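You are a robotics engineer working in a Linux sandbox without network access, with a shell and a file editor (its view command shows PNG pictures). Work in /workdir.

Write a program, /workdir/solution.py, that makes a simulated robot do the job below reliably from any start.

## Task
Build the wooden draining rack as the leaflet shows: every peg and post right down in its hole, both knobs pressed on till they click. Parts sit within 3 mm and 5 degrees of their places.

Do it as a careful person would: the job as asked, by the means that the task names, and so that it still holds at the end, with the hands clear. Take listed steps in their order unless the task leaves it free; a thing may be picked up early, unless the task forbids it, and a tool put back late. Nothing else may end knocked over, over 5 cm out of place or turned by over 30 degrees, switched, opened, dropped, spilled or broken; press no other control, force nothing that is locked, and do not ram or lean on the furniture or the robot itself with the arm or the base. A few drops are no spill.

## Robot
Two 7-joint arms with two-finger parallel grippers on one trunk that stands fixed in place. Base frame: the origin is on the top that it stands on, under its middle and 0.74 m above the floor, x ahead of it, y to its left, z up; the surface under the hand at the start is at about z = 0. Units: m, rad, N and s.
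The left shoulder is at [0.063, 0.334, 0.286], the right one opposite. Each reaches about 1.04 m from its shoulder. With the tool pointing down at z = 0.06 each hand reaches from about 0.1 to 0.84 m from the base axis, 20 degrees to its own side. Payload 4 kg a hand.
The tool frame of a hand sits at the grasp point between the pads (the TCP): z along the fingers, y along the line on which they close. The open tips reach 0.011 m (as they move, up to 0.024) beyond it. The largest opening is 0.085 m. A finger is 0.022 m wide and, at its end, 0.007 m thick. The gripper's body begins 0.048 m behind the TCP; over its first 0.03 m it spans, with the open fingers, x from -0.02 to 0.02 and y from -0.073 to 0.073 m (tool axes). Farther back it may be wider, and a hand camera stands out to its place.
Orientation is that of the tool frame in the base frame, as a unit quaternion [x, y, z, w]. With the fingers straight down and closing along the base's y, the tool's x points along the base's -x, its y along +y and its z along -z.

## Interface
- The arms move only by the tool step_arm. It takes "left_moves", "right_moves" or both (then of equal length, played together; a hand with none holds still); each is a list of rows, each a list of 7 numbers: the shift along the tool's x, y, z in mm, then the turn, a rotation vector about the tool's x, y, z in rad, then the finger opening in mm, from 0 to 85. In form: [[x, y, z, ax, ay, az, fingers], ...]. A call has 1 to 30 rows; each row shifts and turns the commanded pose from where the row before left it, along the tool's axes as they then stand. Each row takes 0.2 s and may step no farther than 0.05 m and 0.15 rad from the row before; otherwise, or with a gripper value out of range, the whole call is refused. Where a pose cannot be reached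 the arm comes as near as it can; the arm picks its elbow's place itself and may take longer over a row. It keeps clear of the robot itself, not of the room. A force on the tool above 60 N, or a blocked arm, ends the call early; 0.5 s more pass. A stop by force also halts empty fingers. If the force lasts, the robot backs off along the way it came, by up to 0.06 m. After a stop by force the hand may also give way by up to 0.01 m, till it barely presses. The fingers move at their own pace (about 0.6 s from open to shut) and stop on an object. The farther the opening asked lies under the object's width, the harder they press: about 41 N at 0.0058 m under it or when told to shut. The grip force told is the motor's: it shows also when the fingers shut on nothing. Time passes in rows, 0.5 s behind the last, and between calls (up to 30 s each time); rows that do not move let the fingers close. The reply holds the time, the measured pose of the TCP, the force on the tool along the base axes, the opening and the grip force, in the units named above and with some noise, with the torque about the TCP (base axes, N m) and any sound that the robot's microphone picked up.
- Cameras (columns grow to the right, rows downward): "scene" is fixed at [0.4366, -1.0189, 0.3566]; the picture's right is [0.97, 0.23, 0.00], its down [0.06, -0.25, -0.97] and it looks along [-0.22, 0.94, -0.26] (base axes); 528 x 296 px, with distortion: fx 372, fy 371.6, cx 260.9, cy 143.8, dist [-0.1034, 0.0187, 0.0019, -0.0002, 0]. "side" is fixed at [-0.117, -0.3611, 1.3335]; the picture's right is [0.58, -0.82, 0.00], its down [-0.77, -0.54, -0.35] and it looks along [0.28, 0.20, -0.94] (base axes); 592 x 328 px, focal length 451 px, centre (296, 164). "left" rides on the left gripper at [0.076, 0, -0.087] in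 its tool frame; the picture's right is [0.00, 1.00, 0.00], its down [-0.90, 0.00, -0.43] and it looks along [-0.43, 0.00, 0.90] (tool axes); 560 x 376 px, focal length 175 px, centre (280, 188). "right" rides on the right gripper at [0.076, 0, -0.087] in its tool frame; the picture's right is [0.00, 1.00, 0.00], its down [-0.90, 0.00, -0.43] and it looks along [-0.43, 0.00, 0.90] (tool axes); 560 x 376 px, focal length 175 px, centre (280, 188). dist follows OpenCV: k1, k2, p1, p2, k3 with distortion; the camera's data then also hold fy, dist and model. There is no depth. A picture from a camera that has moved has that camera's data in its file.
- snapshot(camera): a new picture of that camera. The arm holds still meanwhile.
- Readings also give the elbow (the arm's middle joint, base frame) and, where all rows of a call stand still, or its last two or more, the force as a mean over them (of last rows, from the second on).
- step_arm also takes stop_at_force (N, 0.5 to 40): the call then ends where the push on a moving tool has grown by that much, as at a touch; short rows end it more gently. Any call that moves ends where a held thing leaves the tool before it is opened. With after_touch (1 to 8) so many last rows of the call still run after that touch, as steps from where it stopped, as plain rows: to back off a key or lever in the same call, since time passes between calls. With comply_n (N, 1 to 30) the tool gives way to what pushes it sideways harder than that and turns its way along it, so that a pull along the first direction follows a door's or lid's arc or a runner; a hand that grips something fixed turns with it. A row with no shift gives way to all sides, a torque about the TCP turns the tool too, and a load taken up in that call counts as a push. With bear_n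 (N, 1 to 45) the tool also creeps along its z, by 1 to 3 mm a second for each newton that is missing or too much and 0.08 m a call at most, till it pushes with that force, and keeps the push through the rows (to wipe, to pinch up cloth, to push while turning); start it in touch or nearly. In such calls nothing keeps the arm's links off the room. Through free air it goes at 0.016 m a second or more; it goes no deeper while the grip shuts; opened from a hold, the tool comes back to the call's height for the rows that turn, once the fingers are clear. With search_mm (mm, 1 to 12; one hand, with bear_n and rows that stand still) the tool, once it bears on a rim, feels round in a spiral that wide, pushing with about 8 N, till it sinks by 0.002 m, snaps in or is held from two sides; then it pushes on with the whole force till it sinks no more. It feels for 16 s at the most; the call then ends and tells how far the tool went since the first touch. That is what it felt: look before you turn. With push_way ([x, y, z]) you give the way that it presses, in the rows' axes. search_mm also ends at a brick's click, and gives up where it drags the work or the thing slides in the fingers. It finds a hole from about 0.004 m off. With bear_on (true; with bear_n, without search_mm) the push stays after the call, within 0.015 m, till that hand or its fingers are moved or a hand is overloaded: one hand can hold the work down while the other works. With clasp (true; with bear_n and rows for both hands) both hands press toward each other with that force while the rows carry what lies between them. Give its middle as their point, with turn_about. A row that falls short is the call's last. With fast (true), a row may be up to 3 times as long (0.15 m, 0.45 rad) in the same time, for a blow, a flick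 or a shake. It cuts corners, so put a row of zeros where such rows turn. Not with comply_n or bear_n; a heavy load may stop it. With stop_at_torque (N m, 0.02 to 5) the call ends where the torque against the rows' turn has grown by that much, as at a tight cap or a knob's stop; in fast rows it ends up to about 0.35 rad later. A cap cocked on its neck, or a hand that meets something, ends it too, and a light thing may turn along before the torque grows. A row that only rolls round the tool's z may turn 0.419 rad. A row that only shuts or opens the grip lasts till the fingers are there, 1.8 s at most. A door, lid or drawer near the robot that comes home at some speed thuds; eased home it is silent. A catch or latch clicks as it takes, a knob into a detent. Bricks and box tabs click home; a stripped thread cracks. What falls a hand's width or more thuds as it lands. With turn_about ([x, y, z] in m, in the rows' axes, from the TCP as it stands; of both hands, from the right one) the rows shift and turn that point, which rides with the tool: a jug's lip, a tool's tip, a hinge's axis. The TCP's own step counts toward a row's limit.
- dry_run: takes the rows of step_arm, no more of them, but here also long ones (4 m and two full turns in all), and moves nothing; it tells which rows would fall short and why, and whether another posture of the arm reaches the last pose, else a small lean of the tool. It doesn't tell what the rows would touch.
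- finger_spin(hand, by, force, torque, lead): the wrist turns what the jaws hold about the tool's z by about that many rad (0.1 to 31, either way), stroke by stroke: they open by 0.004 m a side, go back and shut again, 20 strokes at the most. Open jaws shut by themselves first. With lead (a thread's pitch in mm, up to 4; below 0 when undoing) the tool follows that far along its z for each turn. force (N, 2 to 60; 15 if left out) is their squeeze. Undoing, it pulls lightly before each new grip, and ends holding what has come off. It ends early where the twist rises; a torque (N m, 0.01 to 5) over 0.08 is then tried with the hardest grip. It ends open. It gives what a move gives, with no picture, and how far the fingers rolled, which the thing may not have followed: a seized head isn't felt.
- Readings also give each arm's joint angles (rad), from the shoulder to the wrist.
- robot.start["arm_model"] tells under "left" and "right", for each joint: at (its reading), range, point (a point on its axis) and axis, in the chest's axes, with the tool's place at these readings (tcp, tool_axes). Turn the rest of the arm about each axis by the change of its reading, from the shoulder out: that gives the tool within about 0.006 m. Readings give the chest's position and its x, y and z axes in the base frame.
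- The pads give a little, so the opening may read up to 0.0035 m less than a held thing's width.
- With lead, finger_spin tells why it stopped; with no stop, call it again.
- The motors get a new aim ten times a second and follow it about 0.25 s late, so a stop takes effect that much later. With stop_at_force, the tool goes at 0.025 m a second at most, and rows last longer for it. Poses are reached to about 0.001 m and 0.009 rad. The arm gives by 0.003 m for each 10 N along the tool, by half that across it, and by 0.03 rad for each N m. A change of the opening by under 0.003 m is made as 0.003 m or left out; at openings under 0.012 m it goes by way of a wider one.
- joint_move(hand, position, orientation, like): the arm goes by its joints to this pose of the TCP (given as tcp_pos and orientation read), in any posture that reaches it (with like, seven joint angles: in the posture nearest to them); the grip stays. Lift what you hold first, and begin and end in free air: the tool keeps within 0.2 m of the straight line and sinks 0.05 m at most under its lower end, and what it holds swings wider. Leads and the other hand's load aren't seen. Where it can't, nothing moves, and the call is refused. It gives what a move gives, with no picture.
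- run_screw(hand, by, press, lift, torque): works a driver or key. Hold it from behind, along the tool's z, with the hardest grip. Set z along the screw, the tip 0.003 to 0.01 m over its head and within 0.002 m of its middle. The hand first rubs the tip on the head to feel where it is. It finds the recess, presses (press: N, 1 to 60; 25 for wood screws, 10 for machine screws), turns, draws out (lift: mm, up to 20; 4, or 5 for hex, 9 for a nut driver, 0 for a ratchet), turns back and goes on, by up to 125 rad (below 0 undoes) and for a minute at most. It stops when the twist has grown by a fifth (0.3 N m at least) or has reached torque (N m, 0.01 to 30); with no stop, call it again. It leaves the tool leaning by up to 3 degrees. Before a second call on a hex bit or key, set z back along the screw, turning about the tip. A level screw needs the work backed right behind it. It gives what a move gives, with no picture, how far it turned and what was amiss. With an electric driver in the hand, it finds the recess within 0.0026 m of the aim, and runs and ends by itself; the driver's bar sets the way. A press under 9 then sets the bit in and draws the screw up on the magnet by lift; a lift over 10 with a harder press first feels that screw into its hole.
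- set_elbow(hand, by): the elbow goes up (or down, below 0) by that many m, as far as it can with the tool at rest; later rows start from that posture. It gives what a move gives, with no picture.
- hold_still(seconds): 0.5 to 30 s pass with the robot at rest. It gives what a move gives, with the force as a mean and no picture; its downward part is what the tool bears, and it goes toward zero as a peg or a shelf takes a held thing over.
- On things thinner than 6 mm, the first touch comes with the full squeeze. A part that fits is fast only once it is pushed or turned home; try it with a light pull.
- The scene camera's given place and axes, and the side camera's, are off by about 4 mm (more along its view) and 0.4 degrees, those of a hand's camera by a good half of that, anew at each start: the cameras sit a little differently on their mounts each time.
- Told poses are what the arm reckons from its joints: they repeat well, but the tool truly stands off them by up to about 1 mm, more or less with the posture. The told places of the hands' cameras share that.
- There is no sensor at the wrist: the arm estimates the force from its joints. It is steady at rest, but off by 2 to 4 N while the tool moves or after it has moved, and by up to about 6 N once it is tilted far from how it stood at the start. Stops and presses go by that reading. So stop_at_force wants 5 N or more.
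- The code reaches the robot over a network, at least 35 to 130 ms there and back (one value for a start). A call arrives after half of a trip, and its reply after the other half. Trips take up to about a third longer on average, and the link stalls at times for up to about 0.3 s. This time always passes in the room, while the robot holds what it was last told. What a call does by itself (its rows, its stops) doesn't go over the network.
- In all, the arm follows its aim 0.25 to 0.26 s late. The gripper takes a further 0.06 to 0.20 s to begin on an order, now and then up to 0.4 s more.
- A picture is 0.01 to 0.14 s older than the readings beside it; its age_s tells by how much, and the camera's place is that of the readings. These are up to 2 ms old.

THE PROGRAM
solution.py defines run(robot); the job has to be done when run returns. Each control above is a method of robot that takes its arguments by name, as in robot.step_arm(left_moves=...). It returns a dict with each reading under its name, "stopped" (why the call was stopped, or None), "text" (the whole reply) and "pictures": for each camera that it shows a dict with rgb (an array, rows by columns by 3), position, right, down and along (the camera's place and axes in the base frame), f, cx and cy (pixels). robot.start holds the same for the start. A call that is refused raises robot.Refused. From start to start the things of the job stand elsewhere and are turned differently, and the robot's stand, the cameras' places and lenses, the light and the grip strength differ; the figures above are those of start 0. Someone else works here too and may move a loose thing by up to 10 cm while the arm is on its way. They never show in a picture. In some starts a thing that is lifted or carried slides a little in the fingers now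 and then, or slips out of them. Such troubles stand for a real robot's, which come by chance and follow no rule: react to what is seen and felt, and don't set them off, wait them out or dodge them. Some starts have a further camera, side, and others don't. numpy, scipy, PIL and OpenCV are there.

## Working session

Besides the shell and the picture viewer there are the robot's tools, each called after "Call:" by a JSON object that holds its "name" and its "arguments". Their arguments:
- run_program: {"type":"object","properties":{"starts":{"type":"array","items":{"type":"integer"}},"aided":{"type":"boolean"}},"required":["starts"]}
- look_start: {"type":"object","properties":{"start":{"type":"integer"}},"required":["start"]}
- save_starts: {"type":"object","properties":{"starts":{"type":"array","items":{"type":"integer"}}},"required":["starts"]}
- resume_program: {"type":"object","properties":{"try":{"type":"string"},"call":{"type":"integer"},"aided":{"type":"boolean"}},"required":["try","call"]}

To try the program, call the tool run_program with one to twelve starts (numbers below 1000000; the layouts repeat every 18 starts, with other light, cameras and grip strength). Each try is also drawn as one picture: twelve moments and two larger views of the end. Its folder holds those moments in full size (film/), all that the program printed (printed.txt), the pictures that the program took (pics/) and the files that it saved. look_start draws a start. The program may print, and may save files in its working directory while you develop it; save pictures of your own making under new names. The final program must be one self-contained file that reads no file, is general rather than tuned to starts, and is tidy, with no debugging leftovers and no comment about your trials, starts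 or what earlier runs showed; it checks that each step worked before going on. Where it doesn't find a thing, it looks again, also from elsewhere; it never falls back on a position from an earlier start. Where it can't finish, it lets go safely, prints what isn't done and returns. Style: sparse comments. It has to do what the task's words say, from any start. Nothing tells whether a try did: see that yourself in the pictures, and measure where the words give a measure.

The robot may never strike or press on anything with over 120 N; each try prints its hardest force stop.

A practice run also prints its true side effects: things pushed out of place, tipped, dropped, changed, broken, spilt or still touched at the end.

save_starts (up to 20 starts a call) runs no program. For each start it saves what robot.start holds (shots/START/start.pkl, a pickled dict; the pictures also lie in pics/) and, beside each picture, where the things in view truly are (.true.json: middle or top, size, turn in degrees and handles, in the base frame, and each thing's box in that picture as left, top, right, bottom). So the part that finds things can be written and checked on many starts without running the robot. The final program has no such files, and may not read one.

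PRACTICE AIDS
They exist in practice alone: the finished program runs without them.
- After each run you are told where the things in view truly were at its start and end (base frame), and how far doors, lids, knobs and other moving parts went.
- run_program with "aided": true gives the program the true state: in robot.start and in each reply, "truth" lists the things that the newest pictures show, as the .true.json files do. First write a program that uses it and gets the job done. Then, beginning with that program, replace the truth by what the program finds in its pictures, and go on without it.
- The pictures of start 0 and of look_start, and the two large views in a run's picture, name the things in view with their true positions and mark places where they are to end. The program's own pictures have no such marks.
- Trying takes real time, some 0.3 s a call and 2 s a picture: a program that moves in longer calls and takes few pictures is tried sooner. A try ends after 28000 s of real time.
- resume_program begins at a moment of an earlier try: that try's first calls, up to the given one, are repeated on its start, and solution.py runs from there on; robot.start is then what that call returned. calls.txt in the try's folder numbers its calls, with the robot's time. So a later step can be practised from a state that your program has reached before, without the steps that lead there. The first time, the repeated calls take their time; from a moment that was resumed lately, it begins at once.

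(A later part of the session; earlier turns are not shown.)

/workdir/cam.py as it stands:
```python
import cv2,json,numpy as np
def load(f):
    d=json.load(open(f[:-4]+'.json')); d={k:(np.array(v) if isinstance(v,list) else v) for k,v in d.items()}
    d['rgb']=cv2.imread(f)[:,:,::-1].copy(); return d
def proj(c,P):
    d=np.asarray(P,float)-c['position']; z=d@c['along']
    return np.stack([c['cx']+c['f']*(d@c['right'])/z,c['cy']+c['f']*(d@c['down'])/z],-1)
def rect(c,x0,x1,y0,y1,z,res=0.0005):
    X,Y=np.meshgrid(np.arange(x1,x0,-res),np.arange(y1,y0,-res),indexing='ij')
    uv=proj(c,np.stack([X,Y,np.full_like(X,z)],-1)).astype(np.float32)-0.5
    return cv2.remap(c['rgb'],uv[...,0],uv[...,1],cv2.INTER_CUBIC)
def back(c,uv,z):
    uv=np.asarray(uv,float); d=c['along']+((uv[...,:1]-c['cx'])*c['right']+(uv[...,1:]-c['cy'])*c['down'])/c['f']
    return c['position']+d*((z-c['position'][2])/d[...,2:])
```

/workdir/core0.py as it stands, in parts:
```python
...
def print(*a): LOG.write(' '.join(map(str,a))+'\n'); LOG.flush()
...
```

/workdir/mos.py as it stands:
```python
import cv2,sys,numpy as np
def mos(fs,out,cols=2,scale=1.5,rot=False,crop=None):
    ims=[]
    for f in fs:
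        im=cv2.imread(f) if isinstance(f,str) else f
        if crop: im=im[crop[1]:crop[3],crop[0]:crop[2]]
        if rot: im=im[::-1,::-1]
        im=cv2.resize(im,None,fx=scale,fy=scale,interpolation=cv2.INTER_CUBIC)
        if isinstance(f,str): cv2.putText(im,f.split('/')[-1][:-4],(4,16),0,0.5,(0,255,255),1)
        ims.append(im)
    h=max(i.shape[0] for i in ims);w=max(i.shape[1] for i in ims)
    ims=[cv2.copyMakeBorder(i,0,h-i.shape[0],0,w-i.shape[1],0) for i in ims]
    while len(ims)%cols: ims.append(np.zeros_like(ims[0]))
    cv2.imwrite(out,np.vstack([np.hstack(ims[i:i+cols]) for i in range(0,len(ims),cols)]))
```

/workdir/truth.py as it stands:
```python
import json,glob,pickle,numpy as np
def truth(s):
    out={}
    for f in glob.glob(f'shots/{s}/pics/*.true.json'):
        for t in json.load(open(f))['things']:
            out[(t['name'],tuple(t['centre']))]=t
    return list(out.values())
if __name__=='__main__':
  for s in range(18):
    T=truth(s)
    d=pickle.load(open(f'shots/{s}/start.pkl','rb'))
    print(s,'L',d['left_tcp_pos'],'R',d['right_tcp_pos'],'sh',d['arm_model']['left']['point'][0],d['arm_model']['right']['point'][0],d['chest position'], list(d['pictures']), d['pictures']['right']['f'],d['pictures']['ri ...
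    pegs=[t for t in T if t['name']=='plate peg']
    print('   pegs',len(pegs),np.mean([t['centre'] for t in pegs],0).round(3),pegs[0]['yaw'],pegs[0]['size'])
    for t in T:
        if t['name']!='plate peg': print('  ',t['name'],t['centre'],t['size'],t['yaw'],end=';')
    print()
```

```bash
cd /workdir; mkdir -p src; cat > src/a_geom.py <<'E'
"""Builds the wooden draining rack: posts, rail, knobs, two rows of pegs, pot."""
import itertools

import cv2
import numpy as np
from scipy import ndimage
from scipy.optimize import least_squares
from scipy.spatial.transform import Rotation

# Parts, in metres. A pose on the table is (x, y, yaw).
BASE = (0.300, 0.144, 0.030)
HOLDER = (0.220, 0.084, 0.024)
RAIL = (0.292, 0.024, 0.014)
POST_HOLES = [(-0.128, 0.052), (0.128, 0.052)]
PEG_HOLES = [(u, v) for v in (0.012, -0.046) for u in (-0.115, -0.075, -0.035, 0.005)]
POT_HOLE = (0.085, -0.020)
BORES = ([(*h, 0.0082) for h in POST_HOLES] + [(*h, 0.0063) for h in PEG_HOLES]
         + [(*POT_HOLE, 0.0284)])
RAIL_BORES = [(-0.128, 0.0, 0.0055), (0.128, 0.0, 0.0055)]
SOCKETS = [(u, v) for u in (0.09, 0.045, 0.0, -0.045, -0.09) for v in (-0.0225, 0.0225)]
FLOOR = 0.008
PEG_R, PEG_LEN = 0.006, 0.095
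POST_R, POST_LEN, TIP_R, SHOULDER = 0.008, 0.161, 0.005, 0.138
KNOB_R, KNOB_LEN = 0.012, 0.025
POT_R, POT_LEN = 0.0275, 0.095

CAMERA = np.array([0.076, 0.0, -0.087])
UP = np.array([0.0, 0.0, 1.0])


def wrap(a):
    return (a + np.pi) % (2 * np.pi) - np.pi


def heading(a):
    return np.stack([np.cos(a), np.sin(a)], -1)


def turn(v, a):
    v = np.asarray(v, float)
    c, s = np.cos(a), np.sin(a)
    return np.stack([c * v[..., 0] - s * v[..., 1], s * v[..., 0] + c * v[..., 1]], -1)


def place(pose, uv):
    return turn(uv, pose[2]) + np.asarray(pose[:2])


def lift(xy, z):
    xy = np.asarray(xy, float)[..., :2]
    return np.concatenate([xy, np.broadcast_to(z, xy.shape[:-1])[..., None]], -1)


def norm(v):
    return np.linalg.norm(v, axis=-1)


def frame(psi, tilt=0.0):
    """Tool axes: the camera's side faces psi, and the hand leans to that side by tilt."""
    c, s, ct, st = np.cos(psi), np.sin(psi), np.cos(tilt), np.sin(tilt)
    return np.array([[c * ct, s, -c * st], [s * ct, -c, -s * st], [-st, 0.0, -ct]])


def box(x, y, z):
    return np.array(list(itertools.product(x, y, z)), float)


def block(pose, size, margin=0.0):
    a, b = size[0] / 2 + margin, size[1] / 2 + margin
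    c = box((-a, a), (-b, b), (0, size[2] + margin))
    return lift(place(pose, c[:, :2]), c[:, 2])


def rod(xy, radius, z0, z1):
    ring = np.asarray(xy[:2]) + radius * heading(np.arange(16) * np.pi / 8)
    return np.vstack([lift(ring, z0), lift(ring, z1)])


def finger_reach(gap):
    return 0.024 - 0.057 * (1 - np.sqrt(1 - ((gap / 2 - 0.0057) / 0.057) ** 2))


def gripper_solids(gap):
    """Convex pieces of the hand in the tool frame: pads, links, palm, then the rest."""
    h, tip = gap / 2, finger_reach(gap)
    knuckle = -0.070 - 0.26 * gap
    pads, links = [], []
    for s in (-1, 1):
        pads.append(box((-0.011, 0.011), (s * h, s * (h + 0.008)), (tip - 0.042, tip)))
        joint = box((-0.02, 0.02), (s * h, s * (h + 0.016)), (tip - 0.055, tip - 0.042))
        links.append(np.vstack([joint, box((-0.02, 0.02), (s * 0.006, s * 0.02), (-0.08,))]))
        joint = box((-0.015, 0.015), (s * h, s * (h + 0.029)), (tip - 0.055, tip - 0.042))
        links.append(np.vstack([joint, box((-0.015, 0.015), (s * 0.045, s * 0.067), (knuckle,))]))
    palm = np.vstack([box((-0.02, 0.02), (-0.022, 0.022), (-0.048,)),
                      box((-0.02, 0.02), (-0.043, 0.043), (-0.08, -0.1))])
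    rest = [rod((0, 0), 0.039, -0.095, -0.16), rod((0, 0), 0.046, -0.16, -0.26),
            box((-0.057, -0.02), (-0.018, 0.018), (-0.08, -0.125)),
            box((0.062, 0.099), (-0.014, 0.014), (-0.083, -0.118)),
            box((0.03, 0.083), (-0.047, 0.047), (-0.135, -0.18))]
    return pads + links + [palm] + rest
E
cat > src/b_vision.py <<'E'


# ---------------------------------------------------------------- seeing

def step(x, lo, hi):
    return np.clip((x - lo) / (hi - lo), 0, 1)


class View:
    """A hand camera's picture, its colours taken relative to the table's."""

    def __init__(self, picture, gap, mount):
        self.f = picture['f']
        self.centre = np.array([picture['cx'], picture['cy']], float)
        self.told = np.asarray(picture['position'], float)
        u, _, vt = np.linalg.svd(np.stack([picture[k] for k in ('right', 'down', 'along')], 1))
        self.told_axes = u @ vt
        self.remount(mount)
        c, s = np.cos(0.446), np.sin(0.446)
        self.tool_axes = self.told_axes @ np.array([[0, 1, 0], [-c, 0, -s], [-s, 0, c]])
        self.tool = self.told - self.tool_axes @ CAMERA
        rgb = np.asarray(picture['rgb'], np.float32)[..., :3]
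        self.free = np.ones(rgb.shape[:2], np.float32)
        self.hide([s @ self.tool_axes.T + self.tool for s in gripper_solids(gap)[:8]], 7)
        self.free[int(self.centre[1] + 0.72 * self.f):] = 0
        log = np.log(cv2.GaussianBlur(rgb, (0, 0), 0.8) + 6)
        lab = np.stack([log.mean(2), log[..., 0] - log[..., 1], log[..., 1] - log[..., 2]], -1)
        pixels = lab[self.free > 0][::7]
        pixels = pixels[(pixels[:, 1] > 0.05) & (pixels[:, 1] < 0.45)]
        table = np.array([4.9, 0.23, 0.38])
        if len(pixels) > 100:
            pixels = pixels[pixels[:, 2] > np.percentile(pixels[:, 2], 90) - 0.08]
            table = np.median(pixels[pixels[:, 0] >= np.percentile(pixels[:, 0], 30)], 0)
        light, red, yellow = np.moveaxis((lab - table).astype(np.float32), -1, 0)
        self.light, self.red, self.yellow = light, red, yellow
        self.shade = light + 1.5 * yellow
        self.grey = cv2.GaussianBlur(rgb @ np.float32([0.45, 0.55, 0]), (0, 0), 0.6)
        self.teal = step(-red, 0.33, 0.55)
        self.wood = step(red - yellow - 0.1 * light, 0.1, 0.2) * step(red, -0.17, -0.1) * step(-light, 0, 0.15)
        self.slate = (step(-red, 0.1, 0.17) * step(-yellow, 0.2, 0.28) * step(-light, 0.1, 0.3)
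                      * step(light, -1.3, -1.05) * (1 - self.teal))
        self.table = (step(yellow - 0.12 * np.minimum(light, 0), -0.16, -0.1) * step(red, -0.16, -0.11)
                      * step(yellow - red, -0.14, -0.1) * step(-yellow, -0.28, -0.2) * step(light, -1.0, -0.8))

    def remount(self, mount):
        self.pos = self.told + self.told_axes @ mount[:3]
        self.axes = self.told_axes @ Rotation.from_rotvec(mount[3:]).as_matrix()

    def project(self, points):
        d = (np.asarray(points) - self.pos) @ self.axes
        return np.clip(self.centre - 0.5 + self.f * d[..., :2] / np.maximum(d[..., 2:], 0.004), -9e3, 9e3)

    def ray(self, uv):
        return lift((np.asarray(uv) + 0.5 - self.centre) / self.f, 1.0) @ self.axes.T

    def back(self, uv, z):
        d = self.ray(uv)
        return self.pos + d * ((z - self.pos[2]) / d[..., 2])[..., None]

    def silhouette(self, solids, grow=0):
        mask = np.zeros(self.free.shape, np.uint8)
        for s in solids:
            hull = cv2.convexHull(np.round(self.project(s) * 8).astype(np.int32))
            cv2.fillConvexPoly(mask, hull, 1, shift=3)
        return cv2.dilate(mask, np.ones((2 * grow + 1,) * 2, np.uint8))

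    def hide(self, solids, grow=2):
        self.free[self.silhouette(solids, grow) > 0] = 0

    def pick(self, image, uv, order=1):
        return ndimage.map_coordinates(image, [uv[..., 1], uv[..., 0]], order=order, mode='nearest')

    def sample(self, image, points):
        return self.pick(image, self.project(points))

    def sees(self, points):
        uv = self.project(points)
        inside = np.all((uv > 1) & (uv < np.array(self.free.shape[::-1]) - 2), -1)
        return inside & (self.pick(self.free, uv, 0) > 0.5)

    def edges(self, image, points, normals, reach):
        """Pixels where the image rises most along the normals, and their weights."""
        uv = self.project(points)
        along = self.project(points + 0.001 * normals) - uv
        along /= norm(along)[:, None]
        t = np.arange(-reach - 0.5, reach + 0.6, 0.25)
        line = self.pick(image, uv[:, None] + t[:, None] * along[:, None])
        rise = ndimage.gaussian_filter1d(line, 2.0, axis=1, order=1, mode='nearest') * 4
        k = np.clip(rise.argmax(1), 1, len(t) - 2)
        a, b, c = (rise[np.arange(len(k)), k + i] for i in (-1, 0, 1))
        shift = t[k] + 0.125 * (a - c) / np.minimum(a - 2 * b + c, -1e-9)
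        good = (abs(shift) < reach) & (b >= a) & (b >= c) & self.sees(points)
        return uv + np.where(good, shift, 0)[:, None] * along, np.where(good, np.maximum(b, 0), 0)


class Shape:
    """Edge points of a flat part in its own frame; normals point from dark to light."""

    def __init__(self, size, bores=(), outline=1.0):
        self.top, self.size = size[2], size
        uv, normal, group = [], [], []
        for axis, s in itertools.product((0, 1), (-1, 1)):
            n = np.eye(2)[axis] * s
            run = np.linspace(-1, 1, int(size[1 - axis] / 0.008) + 4) * (size[1 - axis] / 2 - 0.004)
            uv.append(n * size[axis] / 2 + run[:, None] * np.eye(2)[1 - axis])
            normal.append(np.tile(n, (len(run), 1)))
            group += [-1] * len(run)
        for i, (u, v, r) in enumerate(bores):
            n = heading(np.linspace(0, 2 * np.pi, 20 if r < 0.02 else 40, endpoint=False))
            uv.append((u, v) + r * n)
            normal.append(n)
            group += [i] * len(n)
        self.uv, self.normal, self.group = np.vstack(uv), np.vstack(normal), np.array(group)
        self.weight = np.where(self.group < 0, outline, 1.0)

    def points(self, view, pose):
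        xy, n = place(pose, self.uv), turn(self.normal, pose[2])
        side_seen = (self.group < 0) & (((view.pos[:2] - xy) * n).sum(1) > 0)
        return lift(xy, np.where(side_seen, 0.0, self.top)), lift(n, 0.0)

    def search(self, view, pose, reach, swing):
        """The best pose within reach and swing, with the share of its edges that shows."""
        p, n = self.points(view, pose)
        gy, gx = np.gradient(cv2.GaussianBlur(view.shade, (0, 0), 0.9))
        gx, gy = gx * view.free, gy * view.free
        d = view.project(p + 0.001 * n) - view.project(p)
        d /= norm(d)[:, None]
        line = np.arange(-reach, reach + 1e-6, 0.0015)
        shifts = lift(np.stack(np.meshgrid(line, line), -1).reshape(-1, 1, 2), 0.0)
        best = (-np.inf, pose)
        for a in np.arange(-swing, swing + 1e-6, 0.012):
            q = lift(turn(p[:, :2] - pose[:2], a) + pose[:2], p[:, 2]) + shifts
            uv = np.round(view.project(q)).astype(int)
            u, v = np.clip(uv[..., 0], 0, gx.shape[1] - 1), np.clip(uv[..., 1], 0, gx.shape[0] - 1)
            rise = (gx[v, u] * d[:, 0] + gy[v, u] * d[:, 1]) * (u == uv[..., 0]) * (v == uv[..., 1])
            score = np.tanh(rise / 0.1).sum(1)
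            k = score.argmax()
            if score[k] > best[0]:
                best = (score[k], np.asarray(pose) + [*shifts[k, 0, :2], a])
        return best[1]

    def measure(self, view, pose, reach=2.0):
        p, n = self.points(view, pose)
        uv, rise = view.edges(view.grey, p, n, reach)
        contrast = rise / (view.pick(view.grey, uv) + 10)
        pixel = norm(p - view.pos) / view.f
        return uv, p[:, 2], step(contrast, 0.025, 0.12) * self.weight, pixel

    def misfit(self, view, pose, seen):
        uv, z, _, pixel = seen
        off = view.back(uv, z)[:, :2] - place(pose, self.uv)
        return (off * turn(self.normal, pose[2])).sum(1) / pixel

    def fit(self, views, pose, reach=0.006, swing=0.036, weight=1.0):
        """Refined pose, and the share of the edges in view that agree with it."""
        if reach:
            pose = self.search(views[-1], np.asarray(pose, float), reach, swing)
        start, bias = np.array(pose, float), np.zeros(2)
        kind = (self.group >= 0).astype(int)
        for width in (2.5, 1.5):
            seen = [self.measure(v, pose, width) for v in views]

            def cost(x):
                parts = [(self.misfit(v, x[:3], s) - x[3:][kind]) * s[2] * weight for v, s in zip(views, seen)]
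                return np.concatenate(parts + [(x[:3] - start) * (30, 30, 4), x[3:] * 2])
            x = least_squares(cost, np.r_[pose, bias], loss='cauchy', f_scale=0.3,
                              x_scale=[1e-3, 1e-3, 1e-2, 1, 1]).x
            pose, bias = x[:3], x[3:]
        shown = np.concatenate([v.sees(self.points(v, pose)[0]) for v in views])
        agree = np.concatenate([(abs(self.misfit(v, pose, s) - bias[kind]) < 0.8) & (s[2] > 0.1 * self.weight)
                                for v, s in zip(views, seen)])
        return pose, agree.sum() / max(shown.sum(), 0.3 * len(self.uv))


BASE_SHAPE = Shape(BASE, BORES, 0.35)
HOLDER_SHAPE = Shape(HOLDER)
RAIL_SHAPE = Shape(RAIL, RAIL_BORES, 0.6)


def calibrate(views, pose, mount):
    """The camera's error on its mount, from views of the base at several turns of the hand."""
    seen = []
    for v in views:
        own, _ = BASE_SHAPE.fit([v], pose, 0.012, 0.036)
        x = np.r_[mount, own]
        for width in (4.0, 2.5, 1.5):
            s = BASE_SHAPE.measure(v, x[6:], width)

            def single(y):
                v.remount(y[:6])
                return np.r_[BASE_SHAPE.misfit(v, y[6:], s) * s[2], (y[:6] - mount) * 60]
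            x = least_squares(single, x, loss='cauchy', f_scale=0.3 * width, x_scale=1e-3).x
            v.remount(x[:6])
        seen.append(BASE_SHAPE.measure(v, x[6:], 1.5))
    kind = (BASE_SHAPE.group >= 0).astype(int)

    def cost(y):
        parts = [y[:3] * 100, y[3:6] * 80]
        for v, s in zip(views, seen):
            v.remount(y[:6])
            parts.append((BASE_SHAPE.misfit(v, y[6:9], s) - y[9:][kind]) * s[2])
        return np.concatenate(parts)
    y = np.r_[mount, pose, 0, 0]
    for loss, scale in (('soft_l1', 1.0), ('cauchy', 0.35)):
        y = least_squares(cost, y, loss=loss, f_scale=scale, x_scale=[1e-3] * 9 + [1, 1]).x
    left = cost(y)[6:]
    return y[:6], y[6:9], np.sqrt(np.mean(np.minimum(left[left != 0] ** 2, 1)))


class Sheet:
    """A grid over the table."""

    def __init__(self, cell, x=(-0.15, 0.72), y=(-0.8, 0.75)):
        self.cell, self.origin = cell, np.array([x[0], y[0]])
        self.xy = np.stack(np.meshgrid(np.arange(*x, cell), np.arange(*y, cell), indexing='ij'), -1)
        self.shape = self.xy.shape[:2]

    def index(self, xy):
        ij = np.round((np.asarray(xy)[..., :2] - self.origin) / self.cell).astype(int)
        return np.clip(ij[..., 0], 0, self.shape[0] - 1), np.clip(ij[..., 1], 0, self.shape[1] - 1)

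    def mosaic(self, views, layer, z):
        points = lift(self.xy, z)
        total, weight = np.zeros(self.shape), np.full(self.shape, 1e-3)
        for v in views:
            w = v.sees(points) * ((v.pos[2] - z) / norm(points - v.pos)) ** 4
            total += w * v.sample(getattr(v, layer), points)
            weight += w
        return (total / weight).astype(np.float32)

    def rectangles(self, image, size, count):
        """Likely poses of a rectangle that stands out from its surroundings."""
        n = int((np.hypot(*size[:2]) / 2 + 0.02) / self.cell)
        offsets = np.stack(np.mgrid[-n:n + 1, -n:n + 1], -1) * self.cell
        best, angle = np.full(self.shape, -9.0), np.zeros(self.shape)
        for a in np.arange(0, np.pi, 0.035):
            out = (abs(turn(offsets, -a)) - np.array(size[:2]) / 2).max(-1)
            inner, ring = out < 0, (out > 0.003) & (out < 0.018)
            score = cv2.filter2D(image, -1, np.float32(inner / inner.sum() - ring / ring.sum()),
                                 borderType=cv2.BORDER_CONSTANT)
            angle[score > best] = a
            best = np.maximum(best, score)
        found = []
        for _ in range(count):
            ij = np.unravel_index(best.argmax(), best.shape)
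            found.append((best[ij], np.r_[self.xy[ij], angle[ij]]))
            best[norm(self.xy - self.xy[ij]) < 0.05] = -9
        return found
E
cat > dev.py <<'E'
import glob,json,sys,time,cv2,numpy as np
from cam import load
from mos import mos
from truth import truth
for f in sorted(glob.glob('src/*.py')): exec(compile(open(f).read(),f,'exec'))
def things(s):
    N={}
    for t in truth(s%18): N.setdefault(t['name'],[]).append(t)
    return N
def tp(t): return np.array([*t['centre'][:2],np.radians(t['yaw'])])
E
cat > t1.py <<'E'
from dev import *
S=Sheet(0.003)
out=[]
for d in sorted(glob.glob('runs/007*')):
    s=int(d.split('start')[1]);N=things(s)
    fs=sorted(glob.glob(d+'/pics/*t.png'))[2:]
    t0=time.time()
    V=[View(load(f),0.085,np.zeros(6)) for f in fs]
    sv=V[0:4]+V[7:11]
    b=tp(N['rack base'][0])
    W=S.mosaic(sv,'wood',0.03);W2=S.mosaic(sv,'wood',0.012);H=S.mosaic(sv,'slate',0.02);T=S.mosaic(sv,'table',0);K=S.mosaic(sv,'teal',0.012)
    out.append((np.stack([H+K,T*0.5+K,W],-1).clip(0,1)*255).astype(np.uint8)[::-1,::-1])
    pc=np.mean([t['centre'] for t in N['plate peg']+N['rail post']],0)
    print(s,'t',round(time.time()-t0,1))
    for nm,im,size,tr in (('base',W,BASE,b),('rail',W2,RAIL,tp(N['cloth rail'][0])),('holder',H,HOLDER,np.r_[pc[:2],np.radians(N['plate peg'][0]['yaw']+90)])):
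        r=S.rectangles(im,size,3); print('  ',nm,[round(float(x[0]),2) for x in r],((r[0][1]-tr)[:2]*1000).round(0),np.degrees(wrap(2*(r[0][1][2]-tr[2]))/2).round(1))
    for vs in (V[4:7],V[11:14]):
        t0=time.time()
        m,p,e=calibrate(vs,b+[0.002,-0.002,0.01],np.zeros(6)); print('   cal',(m*1000).round(1),((p-b)*1000).round(1),round(e,2),[((BASE_SHAPE.fit([v],p)[0]-p)*1000).round(1).tolist() for v in vs],round(time.time()-t0,1))
mos(out,'viz/a.png',3,1.1)
E
python3 t1.py
```

```text
18 t 1.7
   base [0.79, 0.66, 0.66] [3. 0.] 0.3
   rail [0.74, 0.59, 0.59] [4. 0.] -0.8
   holder [0.56, 0.49, 0.36] [ 1. -2.] 0.4
   cal [-1.9  3.1  3.6 -4.9 -1.1 -0.4] [ 1.3 -0.7  1.1] 0.17 [[0.0, 0.0, -0.7], [-0.0, 0.0, 0.7], [-0.0, -0.1, -0.6]] 0.4
   cal [-0.7  1.6  5.6 -2.4  0.6  0.1] [-1.  -1.   2.2] 0.21 [[0.1, 0.1, 1.2], [-0.2, 0.1, -2.8], [-0.1, -0.0, -0.8]] 0.4
19 t 1.5
   base [0.89, 0.68, 0.67] [1. 4.] 0.2
   rail [0.78, 0.62, 0.59] [2. 2.] -0.8
   holder [0.61, 0.47, 0.4] [-0.  1.] -0.9
   cal [ 0.2  1.6  0.2 -9.7 -4.8 -0.4] [-1.3  0.6 -2.5] 0.14 [[0.1, 0.0, -0.5], [-0.1, 0.1, 0.0], [-0.0, -0.2, 0.2]] 0.3
   cal [-1.3 -0.5 -0.6 -0.8  0.   2.2] [ 2.1  2.  -9.1] 0.17 [[0.1, -0.2, -0.8], [-0.3, -0.0, 0.9], [0.1, 0.2, 0.2]] 0.3
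23 t 1.3
   base [0.86, 0.61, 0.6] [4. 1.] 0.2
   rail [0.88, 0.71, 0.69] [1. 0.] 0.2
   holder [0.56, 0.41, 0.37] [ 1. -5.] 0.5
   cal [ 1.2  3.2 -2.1  5.4 -1.7 -0.4] [ 1.1 -0.1  0.5] 0.19 [[-0.1, -0.1, -0.1], [0.1, -0.0, 0.5], [-0.2, 0.2, -0.8]] 0.3
   cal [-1.9  0.7  1.6 -2.5  0.1  0.6] [-0.7 -0.2  1.6] 0.2 [[0.0, -0.1, 0.2], [-0.5, 0.3, -2.5], [-0.0, 0.1, 0.1]] 0.3
25 t 1.2
   base [0.77, 0.64, 0.53] [5. 1.] 0.0
   rail [0.9, 0.72, 0.72] [1. 0.] 1.3
   holder [0.6, 0.44, 0.37] [-2.  1.] -0.6
   cal [ 0.1  0.2 -1.3 -2.3 -0.6 -0.4] [ 0.3  1.  -0.5] 0.13 [[-0.0, 0.0, 0.8], [0.0, 0.0, -0.8], [-0.0, 0.0, -0.2]] 0.3
   cal [-0.6  1.3  0.8 -4.1  0.6  0.2] [ 0.5 -0.3 -5.3] 0.13 [[-0.0, -0.1, 0.0], [-0.0, 0.1, 0.5], [0.1, -0.0, -0.4]] 0.3
26 t 1.3
   base [0.86, 0.65, 0.65] [2. 2.] -0.6
   rail [0.92, 0.73, 0.72] [1. 0.] 1.2
   holder [0.61, 0.45, 0.41] [ 1. -2.] 1.1
   cal [ 0.6  0.5  0.9 -1.5  0.1 -0.2] [1.9 0.3 1.3] 0.19 [[-0.0, 0.2, 0.3], [-0.2, -0.1, -0.7], [0.2, -0.1, 0.0]] 0.3
   cal [ 0.3 -1.3 -0.7 -0.9 -0.1 -0.1] [-0.5 -0.9  4.1] 0.17 [[-0.0, -0.0, 0.2], [-0.0, 0.0, -0.3], [0.0, -0.0, -0.1]] 0.3
30 t 1.3
   base [0.88, 0.64, 0.63] [ 3. -2.] 1.2
   rail [0.9, 0.71, 0.71] [-1. -1.] -0.8
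   holder [0.56, 0.41, 0.38] [ 2. -3.] -0.5
   cal [ 2.4 -0.9 -1.5 -2.2 -1.9 -1. ] [-0.7 -1.4  5.1] 0.16 [[-0.0, 0.1, 0.4], [-0.1, -0.1, -0.7], [0.1, -0.1, -0.2]] 0.3
   cal [ 0.2  0.8  1.1  1.1 -3.9 -0.7] [0.9 0.1 4. ] 0.17 [[0.0, 0.0, -0.2], [0.0, -0.0, 0.2], [-0.1, -0.1, -0.4]] 0.3
35 t 1.2
   base [0.88, 0.68, 0.68] [2. 3.] -1.7
   rail [0.93, 0.74, 0.74] [1. 2.] 0.2
   holder [0.61, 0.44, 0.4] [ 3. -1.] 0.0
   cal [-2.2 -0.4 -3.1 -3.8 -1.  -0.3] [-0.8  0.7 -8.1] 0.12 [[-0.0, -0.0, 0.1], [0.0, 0.0, -0.3], [-0.0, 0.0, 0.3]] 0.3
   cal [-1.1 -0.9 -2.4 -1.9  2.6  0.8] [ 0.1 -0.6 -9. ] 0.14 [[0.1, -0.0, 0.6], [-0.1, -0.1, 0.4], [-0.1, 0.1, -0.9]] 0.3
45 t 1.2
   base [0.83, 0.67, 0.67] [2. 1.] 0.2
   rail [0.92, 0.72, 0.71] [1. 1.] 0.1
   holder [0.63, 0.44, 0.4] [-1. -2.] -0.6
   cal [-0.   0.1  1.9  0.1 -2.6 -1.3] [0.3 1.4 1.9] 0.14 [[-0.1, 0.1, -0.4], [-0.0, -0.1, -0.1], [0.1, 0.0, -0.3]] 0.3
   cal [-0.   0.6 -1.9 -0.6 -0.5 -0.1] [ 0.3 -0.3  2.5] 0.13 [[0.0, 0.0, 0.1], [-0.0, -0.0, -0.0], [-0.0, 0.0, -0.3]] 0.3
```

View /workdir/viz/a.png

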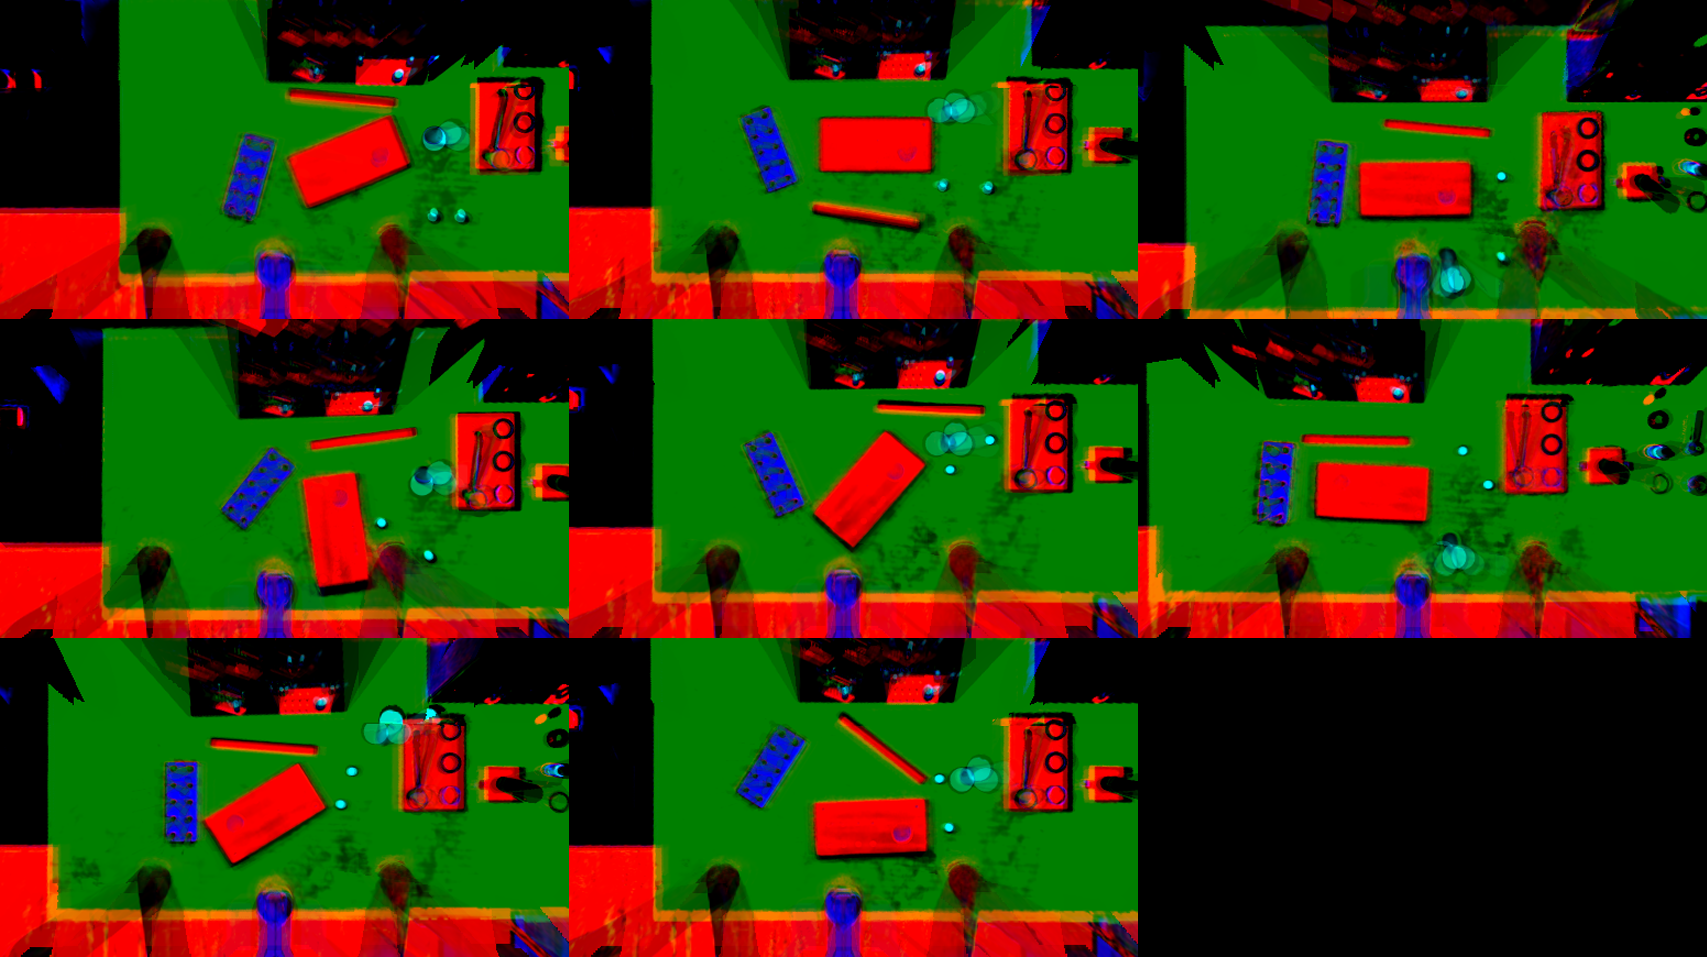

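```bash
cd /workdir
cat > x_core.py <<'E'

LOG=open('log.txt','w')
def log(*a): LOG.write(' '.join(map(str,a))+'\n'); LOG.flush()
np.set_printoptions(suppress=True,linewidth=200)
class Arm:
    def __init__(s,robot,name):
        s.robot,s.name=robot,name; s.side=1 if name=='left' else -1; s.mount=np.zeros(6)
        s.sh=np.array([0.06,0.33*s.side,0.286]); s.take(robot.start); s.sync(); s.g=85
    def take(s,r):
        n=s.name; s.r=r; s.mp=np.array(r[n+'_tcp_pos']); s.mR=Rotation.from_quat(r[n+'_orientation']).as_matrix()
        s.F=np.array(r[n+'_wrist_force']); s.gap=r[n+'_finger_gap']; s.q=np.array(r[n+'_joint angles'])
    def bearing(s,p): return np.arctan2(p[1]-s.sh[1],p[0]-s.sh[0])
    def sync(s):
        s.p,s.R=s.mp.copy(),s.mR.copy()
        near=s.bearing(s.p-0.31*s.R[:,2])-s.side*s.q[6]
        s.psi=near+wrap(np.arctan2(s.R[0,1],-s.R[1,1])-near); s.tilt=np.arctan2(-s.R[2,0],-s.R[2,2])
    def wound(s,p,psi): return s.bearing(p)+wrap(psi-s.bearing(p))
    def go(s,p=None,psi=None,tilt=None,g=None,step=0.045,pad=0,polar=False,dz=0,**kw):
        p=(s.p if p is None else np.array(p,float))+dz*UP; psi=s.psi if psi is None else psi; tilt=s.tilt if tilt is None else tilt; g=s.g if g is None else g
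        n=int(max(1,np.ceil(np.linalg.norm(p-s.p)*(1.5 if polar else 1)/step),np.ceil(np.hypot(psi-s.psi,tilt-s.tilt)/0.13)))
        rows=[];pc,Rc=s.p,s.R
        b0,b1=s.bearing(s.p),s.bearing(p);r0,r1=np.hypot(*(s.p-s.sh)[:2]),np.hypot(*(p-s.sh)[:2])
        for i in range(1,n+1):
            t=i/n; pn=s.p+(p-s.p)*t
            if polar:
                b=b0+(b1-b0)*t;pn[:2]=s.sh[:2]+(r0+(r1-r0)*t)*np.array([np.cos(b),np.sin(b)])
            Rn=frame(s.psi+(psi-s.psi)*t,s.tilt+(tilt-s.tilt)*t)
            rows.append([float(v) for v in [*(Rc.T@(pn-pc)*1000),*Rotation.from_matrix(Rc.T@Rn).as_rotvec(),g]]); pc,Rc=pn,Rn
        rows+=[[0,0,0,0,0,0,g]]*pad
        for i in range(0,len(rows),30):
            r=s.robot.step_arm(**{s.name+'_moves':rows[i:i+30]},**kw)
            if r['stopped']: break
        s.take(r); s.p,s.R,s.g,s.psi,s.tilt=p,Rc,g,psi,tilt
        err=s.mp-p
        log(s.name[0],'t=%.1f'%r['clock'],(p*1000).round(1),'%.2f %.2f'%(psi,tilt),'e',(err*1000).round(1),(1000*Rotation.from_matrix(s.mR@Rc.T).as_rotvec()).round(0),'F',s.F,'g',s.gap,r[s.name+'_gripper_force'],r['stopped'] or '',kw or '')
        ex=[l for l in r['text'].split('\n') if not l.startswith(('left_','right_','chest','clock','truth','left joints','right joints'))]
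        if ex: log('    ',ex)
        if r['stopped'] or np.linalg.norm(err)>0.004 or kw.get('bear_n'): s.sync()
        return r
    def trim(s,p):
        s.go(s.p+(np.array(p)-s.mp))
    def look(s):
        return View(s.robot.snapshot(camera=s.name)['pictures'][s.name],s.gap,s.mount)
def tru(r,name): return [t for t in r['truth'] if t['name']==name]
def tp(t): return np.array([*t['centre'][:2],np.radians(t['yaw'])])
def setup(robot):
    A=Arm(robot,'right'); L=Arm(robot,'left')
    for H in (A,L): H.go([H.p[0],H.p[1],0.38])
    L.go([0.18,0.64,0.40],L.psi,polar=True)
    b=tp(tru(robot.start,'rack base')[0])
    c=np.array([max(b[0],0.22),b[1],0.22]); be=A.bearing(c)
    A.go([c[0],c[1],0.36],be+2.0,0.0,polar=True); V=[]
    for d in (-2.0,0.0,2.0):
        A.go(c,be+d); V.append(A.look())
    A.mount,b,e=calibrate(V,b,A.mount); log('cal',A.mount,b,e)
    return A,L,b
E
cat > exp4.py <<'E'
def run(robot):
    A,L,b=setup(robot)
    T=robot.start
    posts=tru(T,'rail post'); 
    A.go([0.25,0.2,0.28],A.wound([0.25,0.2],np.pi),polar=True); v=A.look(); r=A.go()
    pegs=tru(r,'plate peg')+tru(r,'rail post'); log(len(pegs))
    h=np.r_[np.mean([t['centre'] for t in pegs],0)[:2],np.radians(pegs[0]['yaw']+90)]
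    h2,q=HOLDER_SHAPE.fit([v],h); log('holder',h,h2,q); h=h2
    for i in range(6):
        post=i<2
        xy=place(h,SOCKETS[i]); zg=0.128 if post else 0.100; hang=zg-FLOOR
        psi=A.wound(xy,h[2]-np.pi/2)
        A.go(lift(xy,0.26),psi,g=32,polar=True); A.go(lift(xy,0.21 if post else 0.15)); v=A.look()
        h,q=HOLDER_SHAPE.fit([v],h); log('holder',h,q); xy=place(h,SOCKETS[i])
        A.trim(lift(xy,A.p[2])); A.go(lift(A.p,zg),stop_at_force=8)
        A.go(g=0,pad=2); A.look(); A.go(dz=0.03,step=0.01); A.go(lift(A.p,0.30))
        uv=POST_HOLES[i] if post else PEG_HOLES[i-2]
        xy=place(b,uv); psi=A.wound(xy,b[2]-np.pi/2)
        A.go(lift(xy,0.30),psi,polar=True); A.go(lift(xy,0.03+hang+0.035)); v=A.look()
        b,q=BASE_SHAPE.fit([v],b); log('base',b,q); xy=place(b,uv)
        off=[0,0,0,0.001,0.002,0.003][i]
        xy=xy+[0,off]
        A.trim(lift(xy,0.03+hang+0.004)); A.trim(lift(xy,0.03+hang+0.002)); A.look()
        A.go(lift(A.p,zg-0.006),step=0.002,stop_at_force=10)
        log('ZZ',i,A.mp[2]-zg)
        if A.mp[2]-zg>0.015:
            A.go(pad=2,bear_n=15,search_mm=5); log('ZZ',i,A.mp[2]-zg)
        A.look()
        r=A.go(g=32,pad=2); A.go(lift(A.p,0.26)); A.look(); r=A.go()
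        log([ (t['centre'],t['tilt'],t['foot_top_z']) for t in r['truth'] if norm(np.array(t['centre'][:2])-xy)<0.01])
E
cat src/a_geom.py src/b_vision.py x_core.py exp4.py > solution.py
```

```text
(no output)
```

Call:
{"name": "run_program", "arguments": {"starts": [22], "aided": true}}

```text
start 22: the program ran to its end; ended at 301 s after 158 calls; force stops 0; side effects: none; picture: runs/008_start22/film.png
truly, at the start (base frame, m): rack base middle [0.238, -0.025, 0.015], turned -78.0 degrees; plate peg middle [0.143, 0.183, 0.056], turned -78.0 degrees; plate peg middle [0.133, 0.227, 0.056], turned -78.0 degrees; plate peg middle [0.187, 0.192, 0.056], turned -78.0 degrees; plate peg middle [0.177, 0.236, 0.056], turned -78.0 degrees; plate peg middle [0.231, 0.202, 0.056], turned -78.0 degrees; plate peg middle [0.221, 0.246, 0.056], turned -78.0 degrees; plate peg middle [0.275, 0.211, 0.056], turned -78.0 degrees; plate peg middle [0.265, 0.255, 0.056], turned -78.0 degrees; rail post middle [0.319, 0.221, 0.089], turned -78.0 degrees; rail post middle [0.309, 0.265, 0.089], turned -78.0 degrees; cloth rail middle [0.428, -0.094, 0.007], turned 84.0 degrees; cutlery pot middle [0.326, -0.272, 0.048], turned 132.0 degrees; rail knob middle [0.156, -0.224, 0.013], turned -62.0 degrees; rail knob middle [0.254, -0.308, 0.013], turned 55.0 degrees; rack leaflet middle [0.587, -0.04, 0.133], turned -90.0 degrees
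truly, at the end (base frame, m): rack base middle [0.238, -0.025, 0.015], turned -78.0 degrees; plate peg middle [0.143, 0.183, 0.056], turned -78.0 degrees; plate peg middle [0.133, 0.226, 0.056], turned -78.0 degrees; plate peg middle [0.187, 0.192, 0.056], turned -78.0 degrees; plate peg middle [0.177, 0.236, 0.056], turned -78.0 degrees; plate peg middle [0.205, 0.059, 0.036], turned -135.0 degrees; plate peg middle [0.251, -0.027, 0.058], turned -167.0 degrees; plate peg middle [0.225, 0.091, 0.058], turned -167.0 degrees; plate peg middle [0.234, 0.051, 0.058], turned -168.0 degrees; rail post middle [0.262, 0.111, 0.091], turned -168.0 degrees; rail post middle [0.316, -0.138, 0.091], turned -167.0 degrees; cloth rail middle [0.428, -0.094, 0.007], turned 84.0 degrees; cutlery pot middle [0.326, -0.272, 0.048], turned 132.0 degrees; rail knob middle [0.156, -0.224, 0.013], turned -62.0 degrees; rail knob middle [0.254, -0.308, 0.013], turned 55.0 degrees; peg holder middle [0.226, 0.224, 0.012], turned -78.0 degrees
truly, parts that move: white pizza box lid flap turns from 90 (shut) to 0 (open) degrees: 0 at the start, 0 to 0 on the way, 0 at the end
```

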